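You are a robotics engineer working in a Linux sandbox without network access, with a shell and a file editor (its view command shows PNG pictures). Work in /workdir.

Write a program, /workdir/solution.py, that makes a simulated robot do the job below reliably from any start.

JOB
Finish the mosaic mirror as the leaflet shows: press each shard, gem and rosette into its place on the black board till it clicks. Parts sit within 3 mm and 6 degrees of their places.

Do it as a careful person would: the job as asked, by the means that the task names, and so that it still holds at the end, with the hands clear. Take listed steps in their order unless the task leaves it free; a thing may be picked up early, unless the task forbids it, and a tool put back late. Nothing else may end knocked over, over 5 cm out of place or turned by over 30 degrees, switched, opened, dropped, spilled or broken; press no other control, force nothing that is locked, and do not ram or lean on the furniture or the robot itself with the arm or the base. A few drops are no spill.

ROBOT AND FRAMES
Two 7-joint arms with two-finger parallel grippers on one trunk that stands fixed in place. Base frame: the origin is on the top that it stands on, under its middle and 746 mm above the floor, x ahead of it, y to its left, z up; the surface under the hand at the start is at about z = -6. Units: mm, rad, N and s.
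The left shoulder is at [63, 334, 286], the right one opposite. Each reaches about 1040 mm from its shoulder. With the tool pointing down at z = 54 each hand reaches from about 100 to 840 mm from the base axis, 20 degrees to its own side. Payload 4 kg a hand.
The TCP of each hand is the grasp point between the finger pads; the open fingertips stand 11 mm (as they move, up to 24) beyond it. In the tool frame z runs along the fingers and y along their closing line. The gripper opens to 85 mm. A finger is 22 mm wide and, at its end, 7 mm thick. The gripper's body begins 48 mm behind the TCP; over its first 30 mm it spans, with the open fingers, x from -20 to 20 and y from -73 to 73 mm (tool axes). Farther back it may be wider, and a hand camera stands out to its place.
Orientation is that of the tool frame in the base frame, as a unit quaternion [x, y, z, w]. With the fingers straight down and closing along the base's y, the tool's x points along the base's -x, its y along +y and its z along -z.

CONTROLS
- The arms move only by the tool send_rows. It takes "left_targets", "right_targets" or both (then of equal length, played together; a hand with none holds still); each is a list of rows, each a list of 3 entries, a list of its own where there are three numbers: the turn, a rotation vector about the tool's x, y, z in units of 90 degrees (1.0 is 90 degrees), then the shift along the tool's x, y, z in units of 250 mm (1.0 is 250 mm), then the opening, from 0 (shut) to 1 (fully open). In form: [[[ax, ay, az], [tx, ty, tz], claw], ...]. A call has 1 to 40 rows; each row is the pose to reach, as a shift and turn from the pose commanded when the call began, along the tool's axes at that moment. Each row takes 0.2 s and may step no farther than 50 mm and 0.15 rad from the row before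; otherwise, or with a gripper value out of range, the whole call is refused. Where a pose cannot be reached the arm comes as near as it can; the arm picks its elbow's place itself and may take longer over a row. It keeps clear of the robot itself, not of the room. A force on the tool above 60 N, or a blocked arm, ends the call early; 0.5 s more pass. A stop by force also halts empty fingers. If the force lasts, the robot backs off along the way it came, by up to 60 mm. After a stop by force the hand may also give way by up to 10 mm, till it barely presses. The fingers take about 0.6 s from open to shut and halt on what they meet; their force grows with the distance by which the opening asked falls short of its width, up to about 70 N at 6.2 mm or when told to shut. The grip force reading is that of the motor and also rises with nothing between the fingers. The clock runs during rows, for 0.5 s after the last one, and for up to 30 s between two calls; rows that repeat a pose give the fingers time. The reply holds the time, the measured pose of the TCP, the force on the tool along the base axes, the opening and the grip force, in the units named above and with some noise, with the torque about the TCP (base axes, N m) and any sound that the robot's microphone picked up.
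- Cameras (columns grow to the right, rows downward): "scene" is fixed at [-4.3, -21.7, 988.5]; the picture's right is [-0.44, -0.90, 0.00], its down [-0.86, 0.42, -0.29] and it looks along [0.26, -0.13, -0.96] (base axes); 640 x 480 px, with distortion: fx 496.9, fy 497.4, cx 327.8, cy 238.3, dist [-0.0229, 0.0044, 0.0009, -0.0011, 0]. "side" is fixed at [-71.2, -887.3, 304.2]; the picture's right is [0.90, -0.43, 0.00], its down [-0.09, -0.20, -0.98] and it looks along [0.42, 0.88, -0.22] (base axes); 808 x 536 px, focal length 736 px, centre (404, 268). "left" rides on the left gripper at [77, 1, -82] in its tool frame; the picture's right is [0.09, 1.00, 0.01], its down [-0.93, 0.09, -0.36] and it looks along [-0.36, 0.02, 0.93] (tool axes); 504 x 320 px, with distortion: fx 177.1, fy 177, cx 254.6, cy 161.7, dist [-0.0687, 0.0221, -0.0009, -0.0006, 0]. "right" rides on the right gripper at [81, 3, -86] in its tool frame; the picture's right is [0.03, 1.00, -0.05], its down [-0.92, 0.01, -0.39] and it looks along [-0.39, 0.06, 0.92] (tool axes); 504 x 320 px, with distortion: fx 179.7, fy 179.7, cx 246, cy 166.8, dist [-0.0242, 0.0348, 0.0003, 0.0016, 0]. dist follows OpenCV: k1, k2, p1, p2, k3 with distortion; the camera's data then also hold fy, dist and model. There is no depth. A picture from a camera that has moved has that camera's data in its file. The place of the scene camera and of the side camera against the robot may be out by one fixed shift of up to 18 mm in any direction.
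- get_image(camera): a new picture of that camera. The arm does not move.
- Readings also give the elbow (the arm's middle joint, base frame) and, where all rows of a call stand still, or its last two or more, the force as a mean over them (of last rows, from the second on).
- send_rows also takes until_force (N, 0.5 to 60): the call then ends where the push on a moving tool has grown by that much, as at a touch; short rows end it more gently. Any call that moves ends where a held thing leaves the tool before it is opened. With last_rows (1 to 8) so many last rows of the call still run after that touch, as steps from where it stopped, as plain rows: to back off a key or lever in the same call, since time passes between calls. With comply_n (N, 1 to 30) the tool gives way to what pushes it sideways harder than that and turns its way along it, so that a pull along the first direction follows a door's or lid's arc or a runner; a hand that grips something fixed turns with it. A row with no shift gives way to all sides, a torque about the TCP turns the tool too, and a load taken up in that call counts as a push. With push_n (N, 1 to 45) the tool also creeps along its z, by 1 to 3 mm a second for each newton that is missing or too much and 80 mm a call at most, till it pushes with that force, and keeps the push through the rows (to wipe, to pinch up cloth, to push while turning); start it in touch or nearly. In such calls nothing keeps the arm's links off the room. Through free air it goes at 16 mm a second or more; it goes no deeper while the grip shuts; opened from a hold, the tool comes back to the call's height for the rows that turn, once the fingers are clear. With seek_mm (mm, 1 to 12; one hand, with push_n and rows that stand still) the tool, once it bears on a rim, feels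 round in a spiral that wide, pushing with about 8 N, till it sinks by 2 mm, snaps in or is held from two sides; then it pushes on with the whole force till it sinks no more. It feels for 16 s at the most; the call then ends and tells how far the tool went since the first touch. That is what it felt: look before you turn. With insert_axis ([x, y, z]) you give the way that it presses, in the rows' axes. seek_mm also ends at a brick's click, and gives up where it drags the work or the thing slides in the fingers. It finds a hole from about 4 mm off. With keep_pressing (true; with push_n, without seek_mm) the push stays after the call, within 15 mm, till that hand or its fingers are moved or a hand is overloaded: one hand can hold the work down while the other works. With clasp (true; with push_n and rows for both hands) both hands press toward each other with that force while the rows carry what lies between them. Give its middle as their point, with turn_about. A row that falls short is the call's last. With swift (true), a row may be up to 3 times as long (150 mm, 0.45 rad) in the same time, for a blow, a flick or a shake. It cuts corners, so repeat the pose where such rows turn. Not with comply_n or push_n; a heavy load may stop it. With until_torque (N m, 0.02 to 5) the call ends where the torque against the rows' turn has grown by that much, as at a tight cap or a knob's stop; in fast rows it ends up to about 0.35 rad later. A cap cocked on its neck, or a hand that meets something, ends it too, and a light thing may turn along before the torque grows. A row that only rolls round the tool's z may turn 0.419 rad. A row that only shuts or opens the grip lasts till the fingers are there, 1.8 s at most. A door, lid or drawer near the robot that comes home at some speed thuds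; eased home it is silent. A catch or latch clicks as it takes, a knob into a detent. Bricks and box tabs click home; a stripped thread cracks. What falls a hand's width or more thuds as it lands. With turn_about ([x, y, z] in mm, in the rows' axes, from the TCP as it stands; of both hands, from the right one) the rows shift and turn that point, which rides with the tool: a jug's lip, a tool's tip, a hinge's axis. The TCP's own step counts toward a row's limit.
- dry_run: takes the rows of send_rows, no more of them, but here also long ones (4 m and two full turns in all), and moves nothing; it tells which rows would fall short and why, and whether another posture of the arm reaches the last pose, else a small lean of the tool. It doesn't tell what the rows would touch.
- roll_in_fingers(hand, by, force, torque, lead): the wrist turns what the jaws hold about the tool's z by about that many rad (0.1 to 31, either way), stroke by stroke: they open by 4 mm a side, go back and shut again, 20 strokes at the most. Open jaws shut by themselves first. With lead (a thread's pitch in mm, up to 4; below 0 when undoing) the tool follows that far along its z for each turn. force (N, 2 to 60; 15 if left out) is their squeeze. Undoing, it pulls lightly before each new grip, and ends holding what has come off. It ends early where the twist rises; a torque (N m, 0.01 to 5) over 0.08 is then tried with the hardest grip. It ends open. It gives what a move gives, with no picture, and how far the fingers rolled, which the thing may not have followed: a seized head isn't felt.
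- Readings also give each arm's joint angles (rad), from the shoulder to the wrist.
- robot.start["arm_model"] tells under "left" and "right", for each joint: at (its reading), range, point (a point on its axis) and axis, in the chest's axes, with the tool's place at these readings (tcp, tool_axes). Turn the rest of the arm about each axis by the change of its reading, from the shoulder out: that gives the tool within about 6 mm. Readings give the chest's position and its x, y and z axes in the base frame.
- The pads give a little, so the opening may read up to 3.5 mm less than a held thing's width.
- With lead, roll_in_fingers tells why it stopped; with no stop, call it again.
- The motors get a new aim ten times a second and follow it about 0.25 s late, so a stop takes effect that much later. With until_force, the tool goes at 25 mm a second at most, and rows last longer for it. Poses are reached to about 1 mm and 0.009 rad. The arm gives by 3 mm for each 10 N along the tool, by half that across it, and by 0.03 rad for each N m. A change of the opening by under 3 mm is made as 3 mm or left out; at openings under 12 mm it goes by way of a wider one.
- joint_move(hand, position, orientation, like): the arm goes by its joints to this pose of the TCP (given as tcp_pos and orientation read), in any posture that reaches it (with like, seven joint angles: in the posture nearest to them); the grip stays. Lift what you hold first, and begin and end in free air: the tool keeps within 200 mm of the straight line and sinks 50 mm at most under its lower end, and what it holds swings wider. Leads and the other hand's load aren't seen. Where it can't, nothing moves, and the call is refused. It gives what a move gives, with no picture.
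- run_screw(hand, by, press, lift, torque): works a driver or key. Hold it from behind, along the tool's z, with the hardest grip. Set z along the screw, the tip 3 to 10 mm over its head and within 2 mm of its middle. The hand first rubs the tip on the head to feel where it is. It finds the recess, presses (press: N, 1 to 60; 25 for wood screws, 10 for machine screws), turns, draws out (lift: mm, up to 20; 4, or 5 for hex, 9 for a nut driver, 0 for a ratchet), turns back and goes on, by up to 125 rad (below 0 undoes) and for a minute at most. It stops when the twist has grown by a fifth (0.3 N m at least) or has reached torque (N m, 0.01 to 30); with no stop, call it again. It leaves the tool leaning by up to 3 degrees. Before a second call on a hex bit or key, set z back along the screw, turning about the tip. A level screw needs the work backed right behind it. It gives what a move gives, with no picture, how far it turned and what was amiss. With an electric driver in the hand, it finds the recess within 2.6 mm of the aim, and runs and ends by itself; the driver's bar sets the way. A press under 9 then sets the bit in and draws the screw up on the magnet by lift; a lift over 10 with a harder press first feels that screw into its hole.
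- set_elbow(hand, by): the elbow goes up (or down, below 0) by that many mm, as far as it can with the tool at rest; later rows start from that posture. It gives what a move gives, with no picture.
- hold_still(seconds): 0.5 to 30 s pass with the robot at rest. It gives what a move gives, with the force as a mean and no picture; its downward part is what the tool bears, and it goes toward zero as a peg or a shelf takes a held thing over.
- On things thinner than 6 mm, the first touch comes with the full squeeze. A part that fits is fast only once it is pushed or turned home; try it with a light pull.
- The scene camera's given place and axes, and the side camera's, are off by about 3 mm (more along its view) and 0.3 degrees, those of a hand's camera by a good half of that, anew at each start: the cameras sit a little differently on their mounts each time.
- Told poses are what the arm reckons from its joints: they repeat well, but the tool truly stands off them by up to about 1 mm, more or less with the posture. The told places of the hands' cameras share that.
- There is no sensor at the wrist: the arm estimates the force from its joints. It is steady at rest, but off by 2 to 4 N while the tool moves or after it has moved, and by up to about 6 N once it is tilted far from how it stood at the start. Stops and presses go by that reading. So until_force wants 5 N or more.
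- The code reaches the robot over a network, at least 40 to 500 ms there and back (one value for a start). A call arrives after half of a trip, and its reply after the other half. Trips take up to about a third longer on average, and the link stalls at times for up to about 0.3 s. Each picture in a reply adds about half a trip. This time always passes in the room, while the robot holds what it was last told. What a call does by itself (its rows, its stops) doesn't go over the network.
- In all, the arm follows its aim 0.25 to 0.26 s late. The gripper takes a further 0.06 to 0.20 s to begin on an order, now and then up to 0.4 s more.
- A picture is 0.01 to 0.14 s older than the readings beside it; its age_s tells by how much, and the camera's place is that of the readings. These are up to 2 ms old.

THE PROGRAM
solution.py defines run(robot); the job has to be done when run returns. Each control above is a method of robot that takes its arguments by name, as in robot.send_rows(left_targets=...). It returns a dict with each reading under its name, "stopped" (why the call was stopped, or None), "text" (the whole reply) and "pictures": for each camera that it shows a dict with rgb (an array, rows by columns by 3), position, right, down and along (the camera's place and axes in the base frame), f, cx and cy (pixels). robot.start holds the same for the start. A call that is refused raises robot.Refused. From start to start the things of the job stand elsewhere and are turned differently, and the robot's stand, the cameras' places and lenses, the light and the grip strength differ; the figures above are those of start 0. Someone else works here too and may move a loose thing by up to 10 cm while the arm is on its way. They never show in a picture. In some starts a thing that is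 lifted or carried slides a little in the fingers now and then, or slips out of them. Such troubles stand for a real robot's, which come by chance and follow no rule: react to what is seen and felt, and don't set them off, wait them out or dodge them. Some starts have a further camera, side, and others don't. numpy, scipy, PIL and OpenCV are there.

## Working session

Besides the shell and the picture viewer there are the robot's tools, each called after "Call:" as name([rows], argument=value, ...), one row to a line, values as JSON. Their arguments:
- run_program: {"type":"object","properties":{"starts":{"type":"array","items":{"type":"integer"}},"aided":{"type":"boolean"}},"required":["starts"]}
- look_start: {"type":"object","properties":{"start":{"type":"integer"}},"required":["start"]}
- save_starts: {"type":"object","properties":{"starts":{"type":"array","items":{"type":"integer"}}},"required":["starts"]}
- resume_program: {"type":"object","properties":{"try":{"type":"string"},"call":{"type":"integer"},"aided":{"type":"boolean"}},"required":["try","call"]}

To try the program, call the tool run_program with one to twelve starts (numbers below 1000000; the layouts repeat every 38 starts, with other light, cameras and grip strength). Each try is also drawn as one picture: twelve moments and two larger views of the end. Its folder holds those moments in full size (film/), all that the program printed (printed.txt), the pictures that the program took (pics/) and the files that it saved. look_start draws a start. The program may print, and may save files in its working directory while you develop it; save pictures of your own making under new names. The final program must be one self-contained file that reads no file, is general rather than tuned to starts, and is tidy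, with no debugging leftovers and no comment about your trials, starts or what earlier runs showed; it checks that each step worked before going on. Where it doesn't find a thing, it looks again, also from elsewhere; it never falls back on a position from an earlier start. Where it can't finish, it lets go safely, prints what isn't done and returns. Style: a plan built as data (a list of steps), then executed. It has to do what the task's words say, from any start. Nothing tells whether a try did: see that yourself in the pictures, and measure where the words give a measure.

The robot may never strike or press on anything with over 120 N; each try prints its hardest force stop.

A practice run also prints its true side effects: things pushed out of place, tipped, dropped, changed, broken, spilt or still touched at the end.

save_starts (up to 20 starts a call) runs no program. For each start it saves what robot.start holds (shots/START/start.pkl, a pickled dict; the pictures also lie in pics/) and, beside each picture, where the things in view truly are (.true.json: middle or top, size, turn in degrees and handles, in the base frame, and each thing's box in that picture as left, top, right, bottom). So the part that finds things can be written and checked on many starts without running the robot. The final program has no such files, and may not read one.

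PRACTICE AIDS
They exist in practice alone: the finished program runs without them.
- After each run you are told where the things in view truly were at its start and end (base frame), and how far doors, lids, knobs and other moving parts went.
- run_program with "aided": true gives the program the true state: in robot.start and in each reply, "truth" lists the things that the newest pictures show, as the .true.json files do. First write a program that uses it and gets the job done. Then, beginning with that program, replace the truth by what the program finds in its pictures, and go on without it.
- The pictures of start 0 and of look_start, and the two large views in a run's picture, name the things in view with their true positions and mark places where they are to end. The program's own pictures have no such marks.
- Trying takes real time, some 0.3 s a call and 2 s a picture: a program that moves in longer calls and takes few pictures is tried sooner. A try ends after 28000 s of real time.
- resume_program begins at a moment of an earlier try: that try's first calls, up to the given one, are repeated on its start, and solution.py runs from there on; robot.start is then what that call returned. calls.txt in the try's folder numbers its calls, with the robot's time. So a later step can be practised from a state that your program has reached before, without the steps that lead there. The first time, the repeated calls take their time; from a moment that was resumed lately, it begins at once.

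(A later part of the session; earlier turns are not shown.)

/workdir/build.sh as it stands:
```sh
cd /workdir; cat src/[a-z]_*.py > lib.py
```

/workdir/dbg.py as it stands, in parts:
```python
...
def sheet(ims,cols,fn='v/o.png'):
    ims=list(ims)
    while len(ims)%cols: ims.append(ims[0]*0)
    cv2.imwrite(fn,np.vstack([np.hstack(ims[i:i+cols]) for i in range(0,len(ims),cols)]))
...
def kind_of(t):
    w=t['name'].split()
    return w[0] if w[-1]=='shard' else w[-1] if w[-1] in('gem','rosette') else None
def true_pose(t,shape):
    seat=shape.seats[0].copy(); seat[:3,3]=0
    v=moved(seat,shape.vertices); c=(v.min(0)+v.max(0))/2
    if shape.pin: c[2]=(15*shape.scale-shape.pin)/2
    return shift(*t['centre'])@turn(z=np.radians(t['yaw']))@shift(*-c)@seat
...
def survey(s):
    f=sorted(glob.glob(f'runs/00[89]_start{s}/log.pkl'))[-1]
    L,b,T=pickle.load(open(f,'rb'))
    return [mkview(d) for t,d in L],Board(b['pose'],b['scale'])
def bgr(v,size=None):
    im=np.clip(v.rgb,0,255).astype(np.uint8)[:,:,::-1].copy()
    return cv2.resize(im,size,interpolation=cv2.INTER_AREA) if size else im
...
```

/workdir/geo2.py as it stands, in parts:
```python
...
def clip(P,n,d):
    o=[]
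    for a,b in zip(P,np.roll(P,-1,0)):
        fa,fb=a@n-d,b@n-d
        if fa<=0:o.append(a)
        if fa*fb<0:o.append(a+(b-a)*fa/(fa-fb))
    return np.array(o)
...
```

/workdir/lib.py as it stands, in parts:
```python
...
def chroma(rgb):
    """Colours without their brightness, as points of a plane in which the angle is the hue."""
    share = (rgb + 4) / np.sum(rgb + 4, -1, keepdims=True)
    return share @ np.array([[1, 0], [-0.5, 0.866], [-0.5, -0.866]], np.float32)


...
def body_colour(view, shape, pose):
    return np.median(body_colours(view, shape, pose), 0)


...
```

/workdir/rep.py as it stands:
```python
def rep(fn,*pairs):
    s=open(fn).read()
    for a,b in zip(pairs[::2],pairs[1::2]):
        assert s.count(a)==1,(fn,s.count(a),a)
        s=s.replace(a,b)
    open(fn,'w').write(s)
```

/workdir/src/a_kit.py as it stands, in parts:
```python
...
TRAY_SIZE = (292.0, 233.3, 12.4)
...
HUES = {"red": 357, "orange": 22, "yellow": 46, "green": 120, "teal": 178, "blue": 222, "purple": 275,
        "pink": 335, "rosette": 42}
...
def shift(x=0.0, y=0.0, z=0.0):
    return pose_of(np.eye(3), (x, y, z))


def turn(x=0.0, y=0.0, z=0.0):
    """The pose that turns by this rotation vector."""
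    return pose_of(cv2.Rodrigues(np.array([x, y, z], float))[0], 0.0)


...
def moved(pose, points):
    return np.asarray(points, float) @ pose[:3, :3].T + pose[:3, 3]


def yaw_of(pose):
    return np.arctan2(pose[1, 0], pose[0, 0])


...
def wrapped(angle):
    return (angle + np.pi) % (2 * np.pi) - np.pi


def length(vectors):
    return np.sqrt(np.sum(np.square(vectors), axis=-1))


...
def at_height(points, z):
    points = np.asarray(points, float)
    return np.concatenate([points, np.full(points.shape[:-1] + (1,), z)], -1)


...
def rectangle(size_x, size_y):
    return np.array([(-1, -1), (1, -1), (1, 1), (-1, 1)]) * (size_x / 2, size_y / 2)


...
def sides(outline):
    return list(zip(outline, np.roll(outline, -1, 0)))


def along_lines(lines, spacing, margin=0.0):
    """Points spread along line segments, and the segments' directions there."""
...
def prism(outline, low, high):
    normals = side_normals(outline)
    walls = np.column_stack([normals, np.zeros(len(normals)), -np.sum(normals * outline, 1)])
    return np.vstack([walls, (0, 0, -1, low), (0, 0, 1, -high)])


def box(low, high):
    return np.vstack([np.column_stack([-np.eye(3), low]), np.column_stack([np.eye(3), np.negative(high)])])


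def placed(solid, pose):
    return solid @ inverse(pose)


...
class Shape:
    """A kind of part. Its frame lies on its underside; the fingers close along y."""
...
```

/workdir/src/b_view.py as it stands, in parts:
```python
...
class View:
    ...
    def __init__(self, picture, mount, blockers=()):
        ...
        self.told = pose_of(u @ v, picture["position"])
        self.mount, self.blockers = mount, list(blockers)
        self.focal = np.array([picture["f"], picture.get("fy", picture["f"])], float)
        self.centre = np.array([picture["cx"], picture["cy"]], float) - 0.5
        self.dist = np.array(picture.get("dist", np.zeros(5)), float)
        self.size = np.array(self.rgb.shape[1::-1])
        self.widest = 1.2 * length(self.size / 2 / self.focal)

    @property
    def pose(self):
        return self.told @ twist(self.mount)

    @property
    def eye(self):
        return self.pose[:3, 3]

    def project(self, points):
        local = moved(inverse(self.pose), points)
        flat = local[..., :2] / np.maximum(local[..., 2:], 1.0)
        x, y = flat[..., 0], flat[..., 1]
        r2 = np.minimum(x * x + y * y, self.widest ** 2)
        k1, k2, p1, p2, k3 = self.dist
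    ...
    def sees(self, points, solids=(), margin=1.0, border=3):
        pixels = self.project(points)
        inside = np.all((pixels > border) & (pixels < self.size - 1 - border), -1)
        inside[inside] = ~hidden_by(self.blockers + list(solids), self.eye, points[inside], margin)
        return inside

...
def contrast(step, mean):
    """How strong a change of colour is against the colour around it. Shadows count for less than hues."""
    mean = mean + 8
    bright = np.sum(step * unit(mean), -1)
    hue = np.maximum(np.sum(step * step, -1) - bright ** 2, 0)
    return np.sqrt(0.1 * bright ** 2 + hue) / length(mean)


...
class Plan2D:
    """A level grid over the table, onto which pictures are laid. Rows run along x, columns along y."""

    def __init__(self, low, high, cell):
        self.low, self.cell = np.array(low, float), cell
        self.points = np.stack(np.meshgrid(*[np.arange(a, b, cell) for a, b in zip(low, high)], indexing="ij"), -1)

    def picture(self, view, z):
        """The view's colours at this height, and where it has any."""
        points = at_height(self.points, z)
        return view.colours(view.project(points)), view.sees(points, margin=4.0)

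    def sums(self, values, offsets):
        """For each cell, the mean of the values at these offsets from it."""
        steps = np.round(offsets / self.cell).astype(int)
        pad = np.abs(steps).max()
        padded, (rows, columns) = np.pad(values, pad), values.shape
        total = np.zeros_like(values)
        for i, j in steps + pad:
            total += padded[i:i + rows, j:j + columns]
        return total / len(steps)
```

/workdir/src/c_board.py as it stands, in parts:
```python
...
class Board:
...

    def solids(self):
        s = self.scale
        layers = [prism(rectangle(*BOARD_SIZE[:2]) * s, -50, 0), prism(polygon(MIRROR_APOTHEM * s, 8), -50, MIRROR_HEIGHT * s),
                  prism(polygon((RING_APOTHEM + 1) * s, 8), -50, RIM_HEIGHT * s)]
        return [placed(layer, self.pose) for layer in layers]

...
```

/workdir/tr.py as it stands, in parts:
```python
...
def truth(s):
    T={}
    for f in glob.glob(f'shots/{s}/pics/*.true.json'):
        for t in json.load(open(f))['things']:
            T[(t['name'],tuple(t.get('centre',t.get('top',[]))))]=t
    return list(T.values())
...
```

View /workdir/v/o.png

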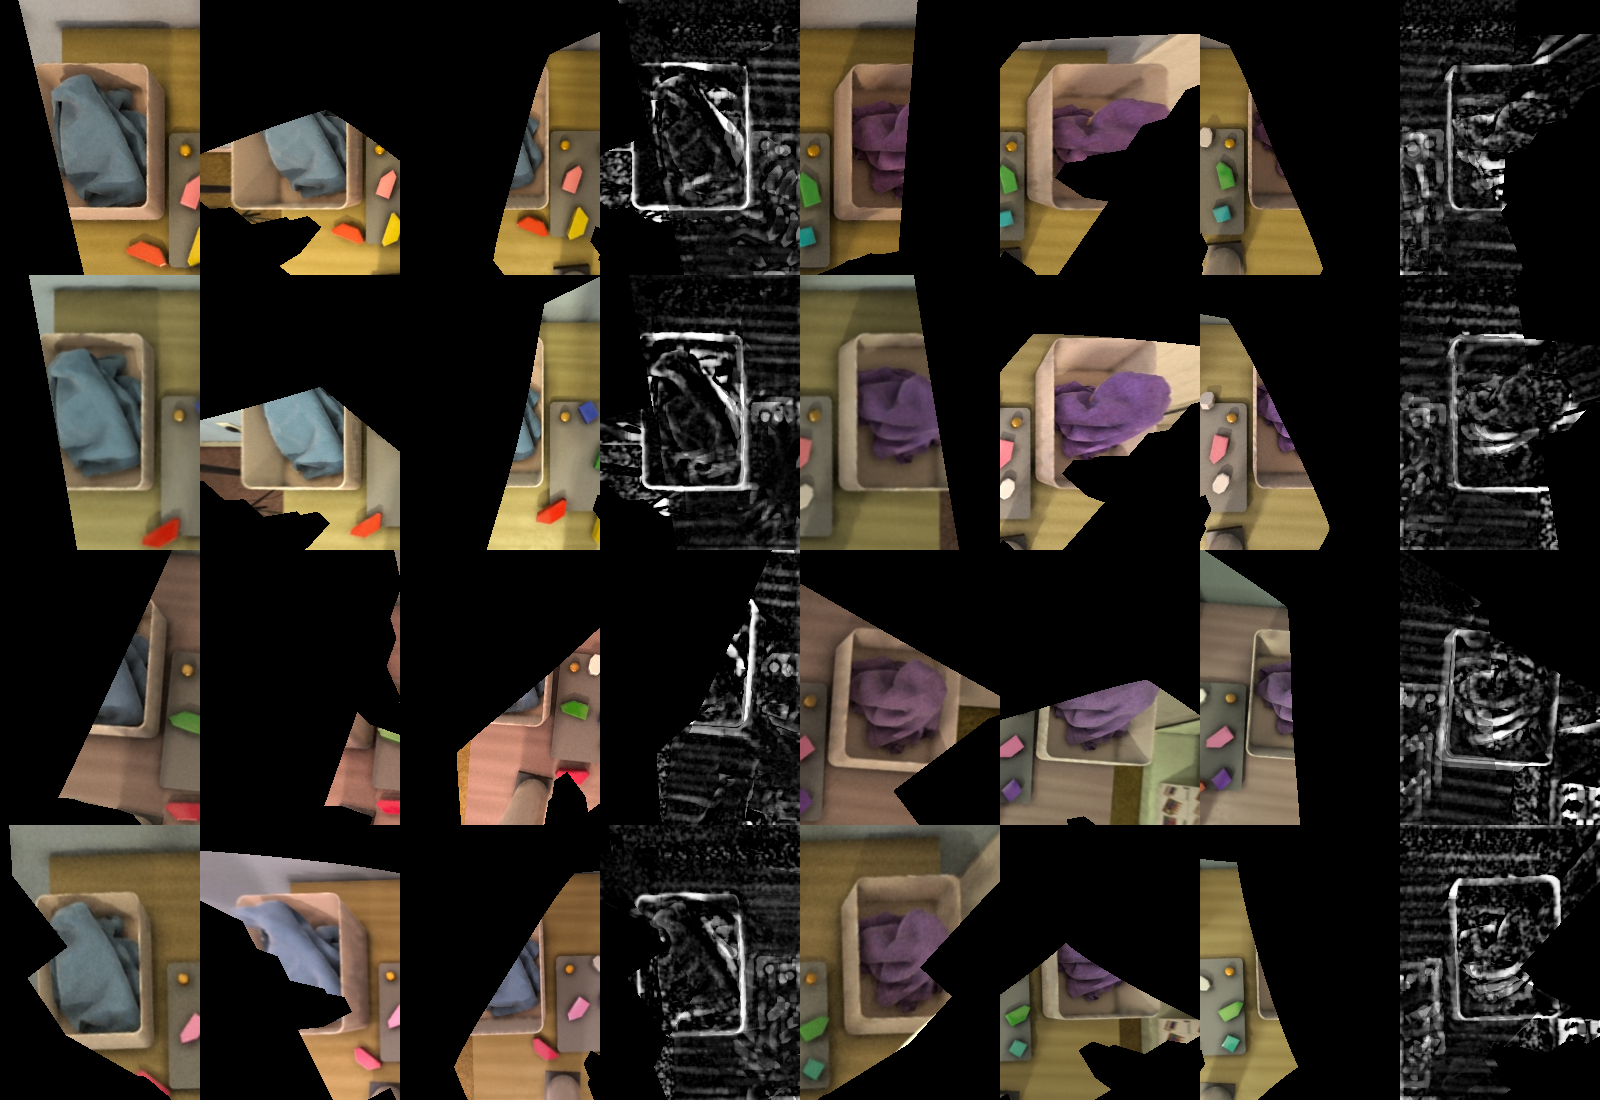

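```bash
cd /workdir && python - <<'EOF'
from rep import rep
rep('src/b_view.py',
'''    def __init__(self, low, high, cell):
        self.low, self.cell = np.array(low, float), cell
''','''    def __init__(self, low, high, cell, frame=np.eye(4)):
        self.cell, self.frame = cell, frame
''',
'''        points = at_height(self.points, z)
        return view.colours(view.project(points)), view.sees(points, margin=4.0)
''','''        points = moved(self.frame, at_height(self.points, z))
        seen = view.sees(points[::3, ::3], margin=4.0, border=6).repeat(3, 0).repeat(3, 1)
        return view.colours(view.project(points)), seen[:len(points), :points.shape[1]]
''',
'''        return total / len(steps)
''','''        return total / len(steps)

    def best_place(self, views, lines, measure, heights, yaws, low, high):
        """The score and the pose, between low and high, at which the views show these lines best.

        The lines run along the axes. The measure rates a laid picture for lines across one axis.
        """
        points, directions = along_lines(np.array(lines, float), 8.0)
        across = [points[np.abs(directions[:, axis]) < 0.5] for axis in (0, 1)]
        allowed = np.all((self.points >= low) & (self.points <= high), -1)
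        options = []
        for z in heights:
            pictures = [self.picture(view, z) for view in views]
            count = sum(seen for _, seen in pictures) + np.float32(0.3)
            maps = [sum(measure(colours, seen, axis) * seen for colours, seen in pictures if seen.any()) / count
                    for axis in (0, 1)]
            for yaw in yaws:
                total = allowed * sum(self.sums(values, some @ turn(z=-yaw)[:2, :2]) * len(some) / len(points)
                                      for values, some in zip(maps, across) if len(some))
                options.append((total.max(), *self.points.reshape(-1, 2)[total.argmax()], z, yaw))
        score, x, y, z, yaw = max(options)
        return score, self.frame @ shift(x, y, z) @ turn(z=yaw)
''')
rep('src/c_board.py','''    def solids(self):''','''    @property
    def row(self):
        """The frame on the table under the board whose y runs along the row of trays."""
        return shift(*self.pose[:2, 3], self.table) @ turn(z=wrapped(4 * yaw_of(self.pose)) / 4)

    def solids(self):''')
EOF
cat > src/e_room.py <<'EOF'


# ---------------------------------------------------------------- the things around the board

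TUB_HEIGHT, CLOTH_HEIGHT = 98.0, 130.0
LEAFLET_WIDTH, LEAFLET_LEAN = 420.0, np.radians(62)


def stepped(image, cells, axis):
    return np.roll(image, -cells, axis)


def edginess(colours, _, axis):
    colours = cv2.blur(colours, (1, 7) if axis else (7, 1))
    return np.tanh(contrast(stepped(colours, 1, axis) - stepped(colours, -1, axis), colours) / 0.08)


def ridginess(colours, _, axis):
    light = np.log(cv2.blur(colours.mean(-1), (1, 7) if axis else (7, 1)) + 10)
    return np.tanh(np.maximum(light - np.maximum(stepped(light, 4, axis), stepped(light, -4, axis)), 0) / 0.1)


def paper_edge(colours, seen, axis):
    blue = np.log(cv2.blur(colours[..., 2], (3, 3)) + 10)
    paper = np.clip((blue - np.percentile(blue[seen], 35) - 0.1) / 0.35, 0, 1)
    return np.tanh(np.maximum(stepped(blue, 2, axis) - stepped(blue, -2, axis), 0) / 0.25) * stepped(paper, 3, axis)


def find_trays(views, board):
    """The poses of the trays' tops."""
    trays = []
    for side in (1, -1):
        grid = Plan2D((-340, -300), (400, 300), 2.0, board.row @ shift(y=side * 330))
        lines = sides(rectangle(*TRAY_SIZE[:2]) * board.scale)
        score, pose = grid.best_place(views, lines, edginess, [TRAY_SIZE[2] * board.scale],
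                                      np.radians(np.arange(-25, 25.1, 1)), (-180, -145), (240, 145))
        trays += [pose] * bool(score > 0.4)
    return trays


def find_tubs(views, board):
    """Solids over the laundry tubs, from the rims' corners that are nearest to the board."""
    solids = []
    for mirror in (np.eye(4), np.diag([1, -1, 1, 1])):
        grid = Plan2D((-240, 280), (460, 740), 2.0, board.row @ mirror)
        score, pose = grid.best_place(views, [((15, 0), (240, 0)), ((0, 15), (0, 160))], ridginess, (78, 84, 90, 96),
                                      np.radians(np.arange(-6, 6.1, 1.5)), (-220, 300), (210, 570))
        pose[2, 3] = board.table
        if score > 0.25:
            solids += [placed(box((-7, -7, -50), (320, 240, TUB_HEIGHT)), pose),
                       placed(box((30, 25, -50), (300, 240, CLOTH_HEIGHT)), pose)]
    return solids


def find_leaflet(views, board):
    """A solid over the leaflet's stand, from the lower edge of the paper."""
    half = LEAFLET_WIDTH / 2
    grid = Plan2D((60, -460), (440, 460), 2.0, board.row)
    _, pose = grid.best_place(views, [((0, -half), (0, half))], paper_edge, [1.0], np.radians(np.arange(-20, 20.1, 1)),
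                              (100, -220), (380, 220))
    slope = (-np.sin(LEAFLET_LEAN), 0, np.cos(LEAFLET_LEAN), -3)
    return placed(np.vstack([slope, box((-50, -half - 12, -50), (300, half + 12, 275))]), pose)
EOF
sh build.sh; cat >> dbg.py <<'EOF'
def draw_solid(im,v,solid,col,k=1,zmin=None):
    from scipy.spatial import HalfspaceIntersection
    from scipy.optimize import linprog
    if zmin is not None: solid=np.vstack([solid,(0,0,-1,zmin)])
    c=linprog([0,0,0,-1],A_ub=np.column_stack([solid[:,:3],np.ones(len(solid))]),b_ub=-solid[:,3],bounds=(None,None)).x[:3]
    P=HalfspaceIntersection(solid,c).intersections; on=np.abs(P@solid[:,:3].T+solid[:,3])<1e-4
    for i in range(len(P)):
        for j in range(i):
            if (on[i]&on[j]).sum()>=2:
                u=v.project(np.linspace(P[i],P[j],12))*k
                if np.abs(u).max()<3000: cv2.polylines(im,[np.round(u*16).astype(np.int32)],False,col,1,cv2.LINE_AA,4)
EOF
cat > t6.py <<'EOF'
from dbg import *; from tr import *
import time
bp=Plan2D.best_place
def f(self,*a):
    r=bp(self,*a); print(round(float(r[0]),2),end=' '); return r
Plan2D.best_place=f
ims=[]
for s in [2,5,6,10,11,17,18,37]:
    V,b=survey(s); vs=[V[k] for k in(0,1,2,3,7,8,9)]; t=time.time()
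    T=find_trays(vs,b); S=find_tubs(vs,b)[::2]+[find_leaflet(vs,b)]
    print(s,time.time()-t,[(x[:2,3],round(np.degrees(yaw_of(x)),1)) for x in T])
    im=bgr(V[0])
    for x in S+[placed(prism(rectangle(*TRAY_SIZE[:2])*b.scale,-1,0),p) for p in T]: draw_solid(im,V[0],x,(255,255,0),zmin=b.table)
    ims.append(cv2.resize(im,(640,420)))
sheet(ims,3)
EOF
python t6.py
```

```text
0.73 0.78 0.77 0.72 0.87 2 1.9715540409088135 [(array([319.17, 306.09]), np.float64(5.6)), (array([ 380.63, -238.46]), np.float64(5.6))]
0.85 0.81 0.81 0.54 0.9 5 2.0066030025482178 [(array([342.93, 256.18]), np.float64(-5.1)), (array([ 292.53, -289.5 ]), np.float64(-5.1))]
0.75 0.67 0.85 0.73 0.84 6 1.8415908813476562 [(array([350.09,  66.84]), np.float64(-11.0)), (array([ 234.9 , -456.65]), np.float64(-11.0))]
0.76 0.76 0.65 0.68 0.91 10 1.9170303344726562 [(array([360.1 , 203.67]), np.float64(-5.1)), (array([ 308.  , -350.32]), np.float64(-2.1))]
0.77 0.79 0.83 0.64 0.89 11 1.972208023071289 [(array([398.25, 240.99]), np.float64(-7.7)), (array([ 322.58, -305.81]), np.float64(-7.7))]
0.71 0.6 0.66 0.55 0.91 17 2.0410683155059814 [(array([339.46, 200.33]), np.float64(6.6)), (array([ 403.92, -336.52]), np.float64(10.6))]
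0.84 0.76 0.77 0.53 0.9 18 1.891423225402832 [(array([315.86, 252.11]), np.float64(3.2)), (array([ 332.92, -295.63]), np.float64(4.2))]
0.67 0.83 0.73 0.41 0.89 37 1.9477322101593018 [(array([322.06, 295.69]), np.float64(-2.6)), (array([ 298.19, -260.05]), np.float64(-6.6))]
```

View /workdir/v/o.png

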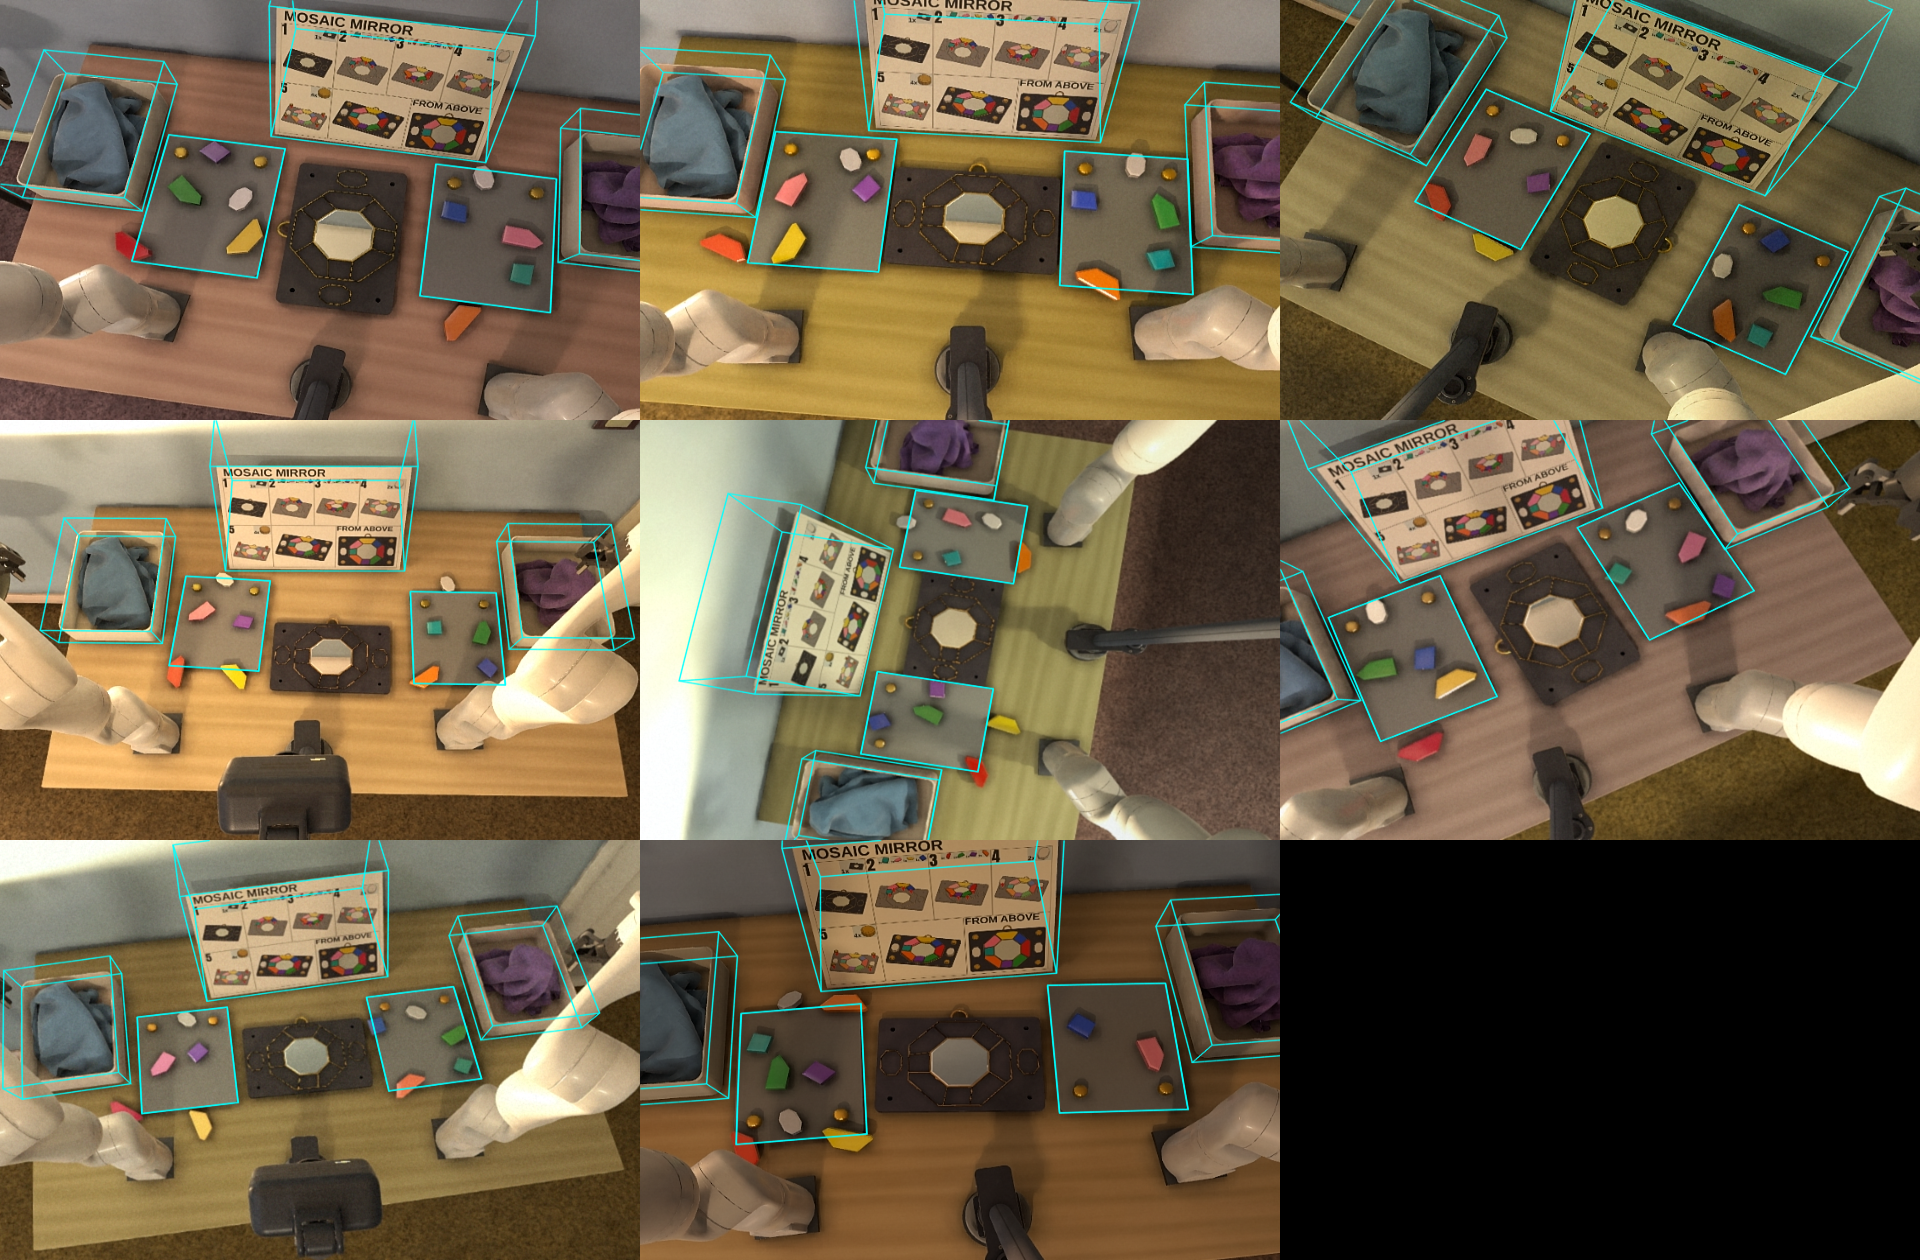

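```bash
cd /workdir && cat > t7.py <<'EOF'
from dbg import *; from tr import *
D={}
import collections
H=collections.defaultdict(list)
for s in [2,5,6,10,11,17,18,37]:
    V,b=survey(s); vs=[V[k] for k in(0,1,2,3,7,8,9)]
    T=find_trays(vs,b); S=find_tubs(vs,b)+[find_leaflet(vs,b)]; D[s]=(T,S)
    for v in vs:
        pts=np.vstack([moved(p,at_height(np.mgrid[-100:101:20,-80:81:20].reshape(2,-1).T,0)) for p in T]); seen=v.sees(pts,S)
        if seen.sum()<20: continue
        grey=np.median(v.colours(v.project(pts[seen])[None])[0],0)
        for t in truth(s):
            k=kind_of(t)
            if not k: continue
            sh=Shape(k,b.scale); P=true_pose(t,sh)
            if not v.sees(moved(P,sh.vertices),S).all(): continue
            c=body_colour(v,sh,P)/grey*100; x=chroma(c)
            H[k].append((np.degrees(wrapped(np.arctan2(x[1],x[0])-np.radians(HUES.get(k,0)))),length(x),c.max()/100))
pickle.dump(D,open('fix.pkl','wb'))
for k,h in H.items(): print(k,HUES.get(k),np.percentile(h,[0,10,50,90,100],axis=0).T.round(2).tolist())
EOF
python t7.py
```

```text
blue 222 [[2.37, 3.9, 10.52, 15.97, 17.59], [0.16, 0.22, 0.3, 0.39, 0.41], [1.31, 1.38, 1.71, 1.97, 2.06]]
yellow 46 [[0.83, 1.65, 9.97, 20.36, 35.17], [0.08, 0.19, 0.33, 0.43, 0.46], [1.51, 1.71, 1.9, 2.32, 2.82]]
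pink 335 [[-38.72, -16.82, 10.06, 19.23, 21.19], [0.06, 0.09, 0.14, 0.16, 0.17], [1.48, 1.62, 1.81, 2.13, 2.33]]
teal 178 [[-12.25, -8.55, 4.65, 12.3, 13.92], [0.13, 0.16, 0.23, 0.3, 0.39], [1.16, 1.2, 1.44, 1.69, 1.91]]
orange 22 [[-9.86, -7.66, 8.64, 10.83, 12.36], [0.2, 0.25, 0.34, 0.5, 0.54], [1.25, 1.59, 1.83, 2.08, 2.17]]
purple 275 [[-19.03, -10.56, -4.91, -0.18, 3.61], [0.1, 0.15, 0.2, 0.24, 0.26], [1.19, 1.34, 1.55, 1.84, 1.94]]
green 120 [[-26.4, -23.74, -4.8, 2.9, 4.56], [0.13, 0.16, 0.23, 0.29, 0.42], [1.03, 1.12, 1.3, 1.46, 1.59]]
red 357 [[-15.91, -12.03, 8.91, 14.93, 18.46], [0.14, 0.17, 0.36, 0.58, 0.66], [1.56, 1.6, 1.82, 2.22, 2.6]]
gem None [[-176.62, -167.43, -116.44, 51.52, 178.79], [0.0, 0.0, 0.02, 0.03, 0.08], [1.28, 1.56, 1.84, 2.22, 2.54]]
rosette 42 [[-7.93, -4.39, 1.44, 6.9, 16.08], [0.2, 0.23, 0.28, 0.38, 0.44], [1.02, 1.21, 1.55, 1.96, 2.42]]
```

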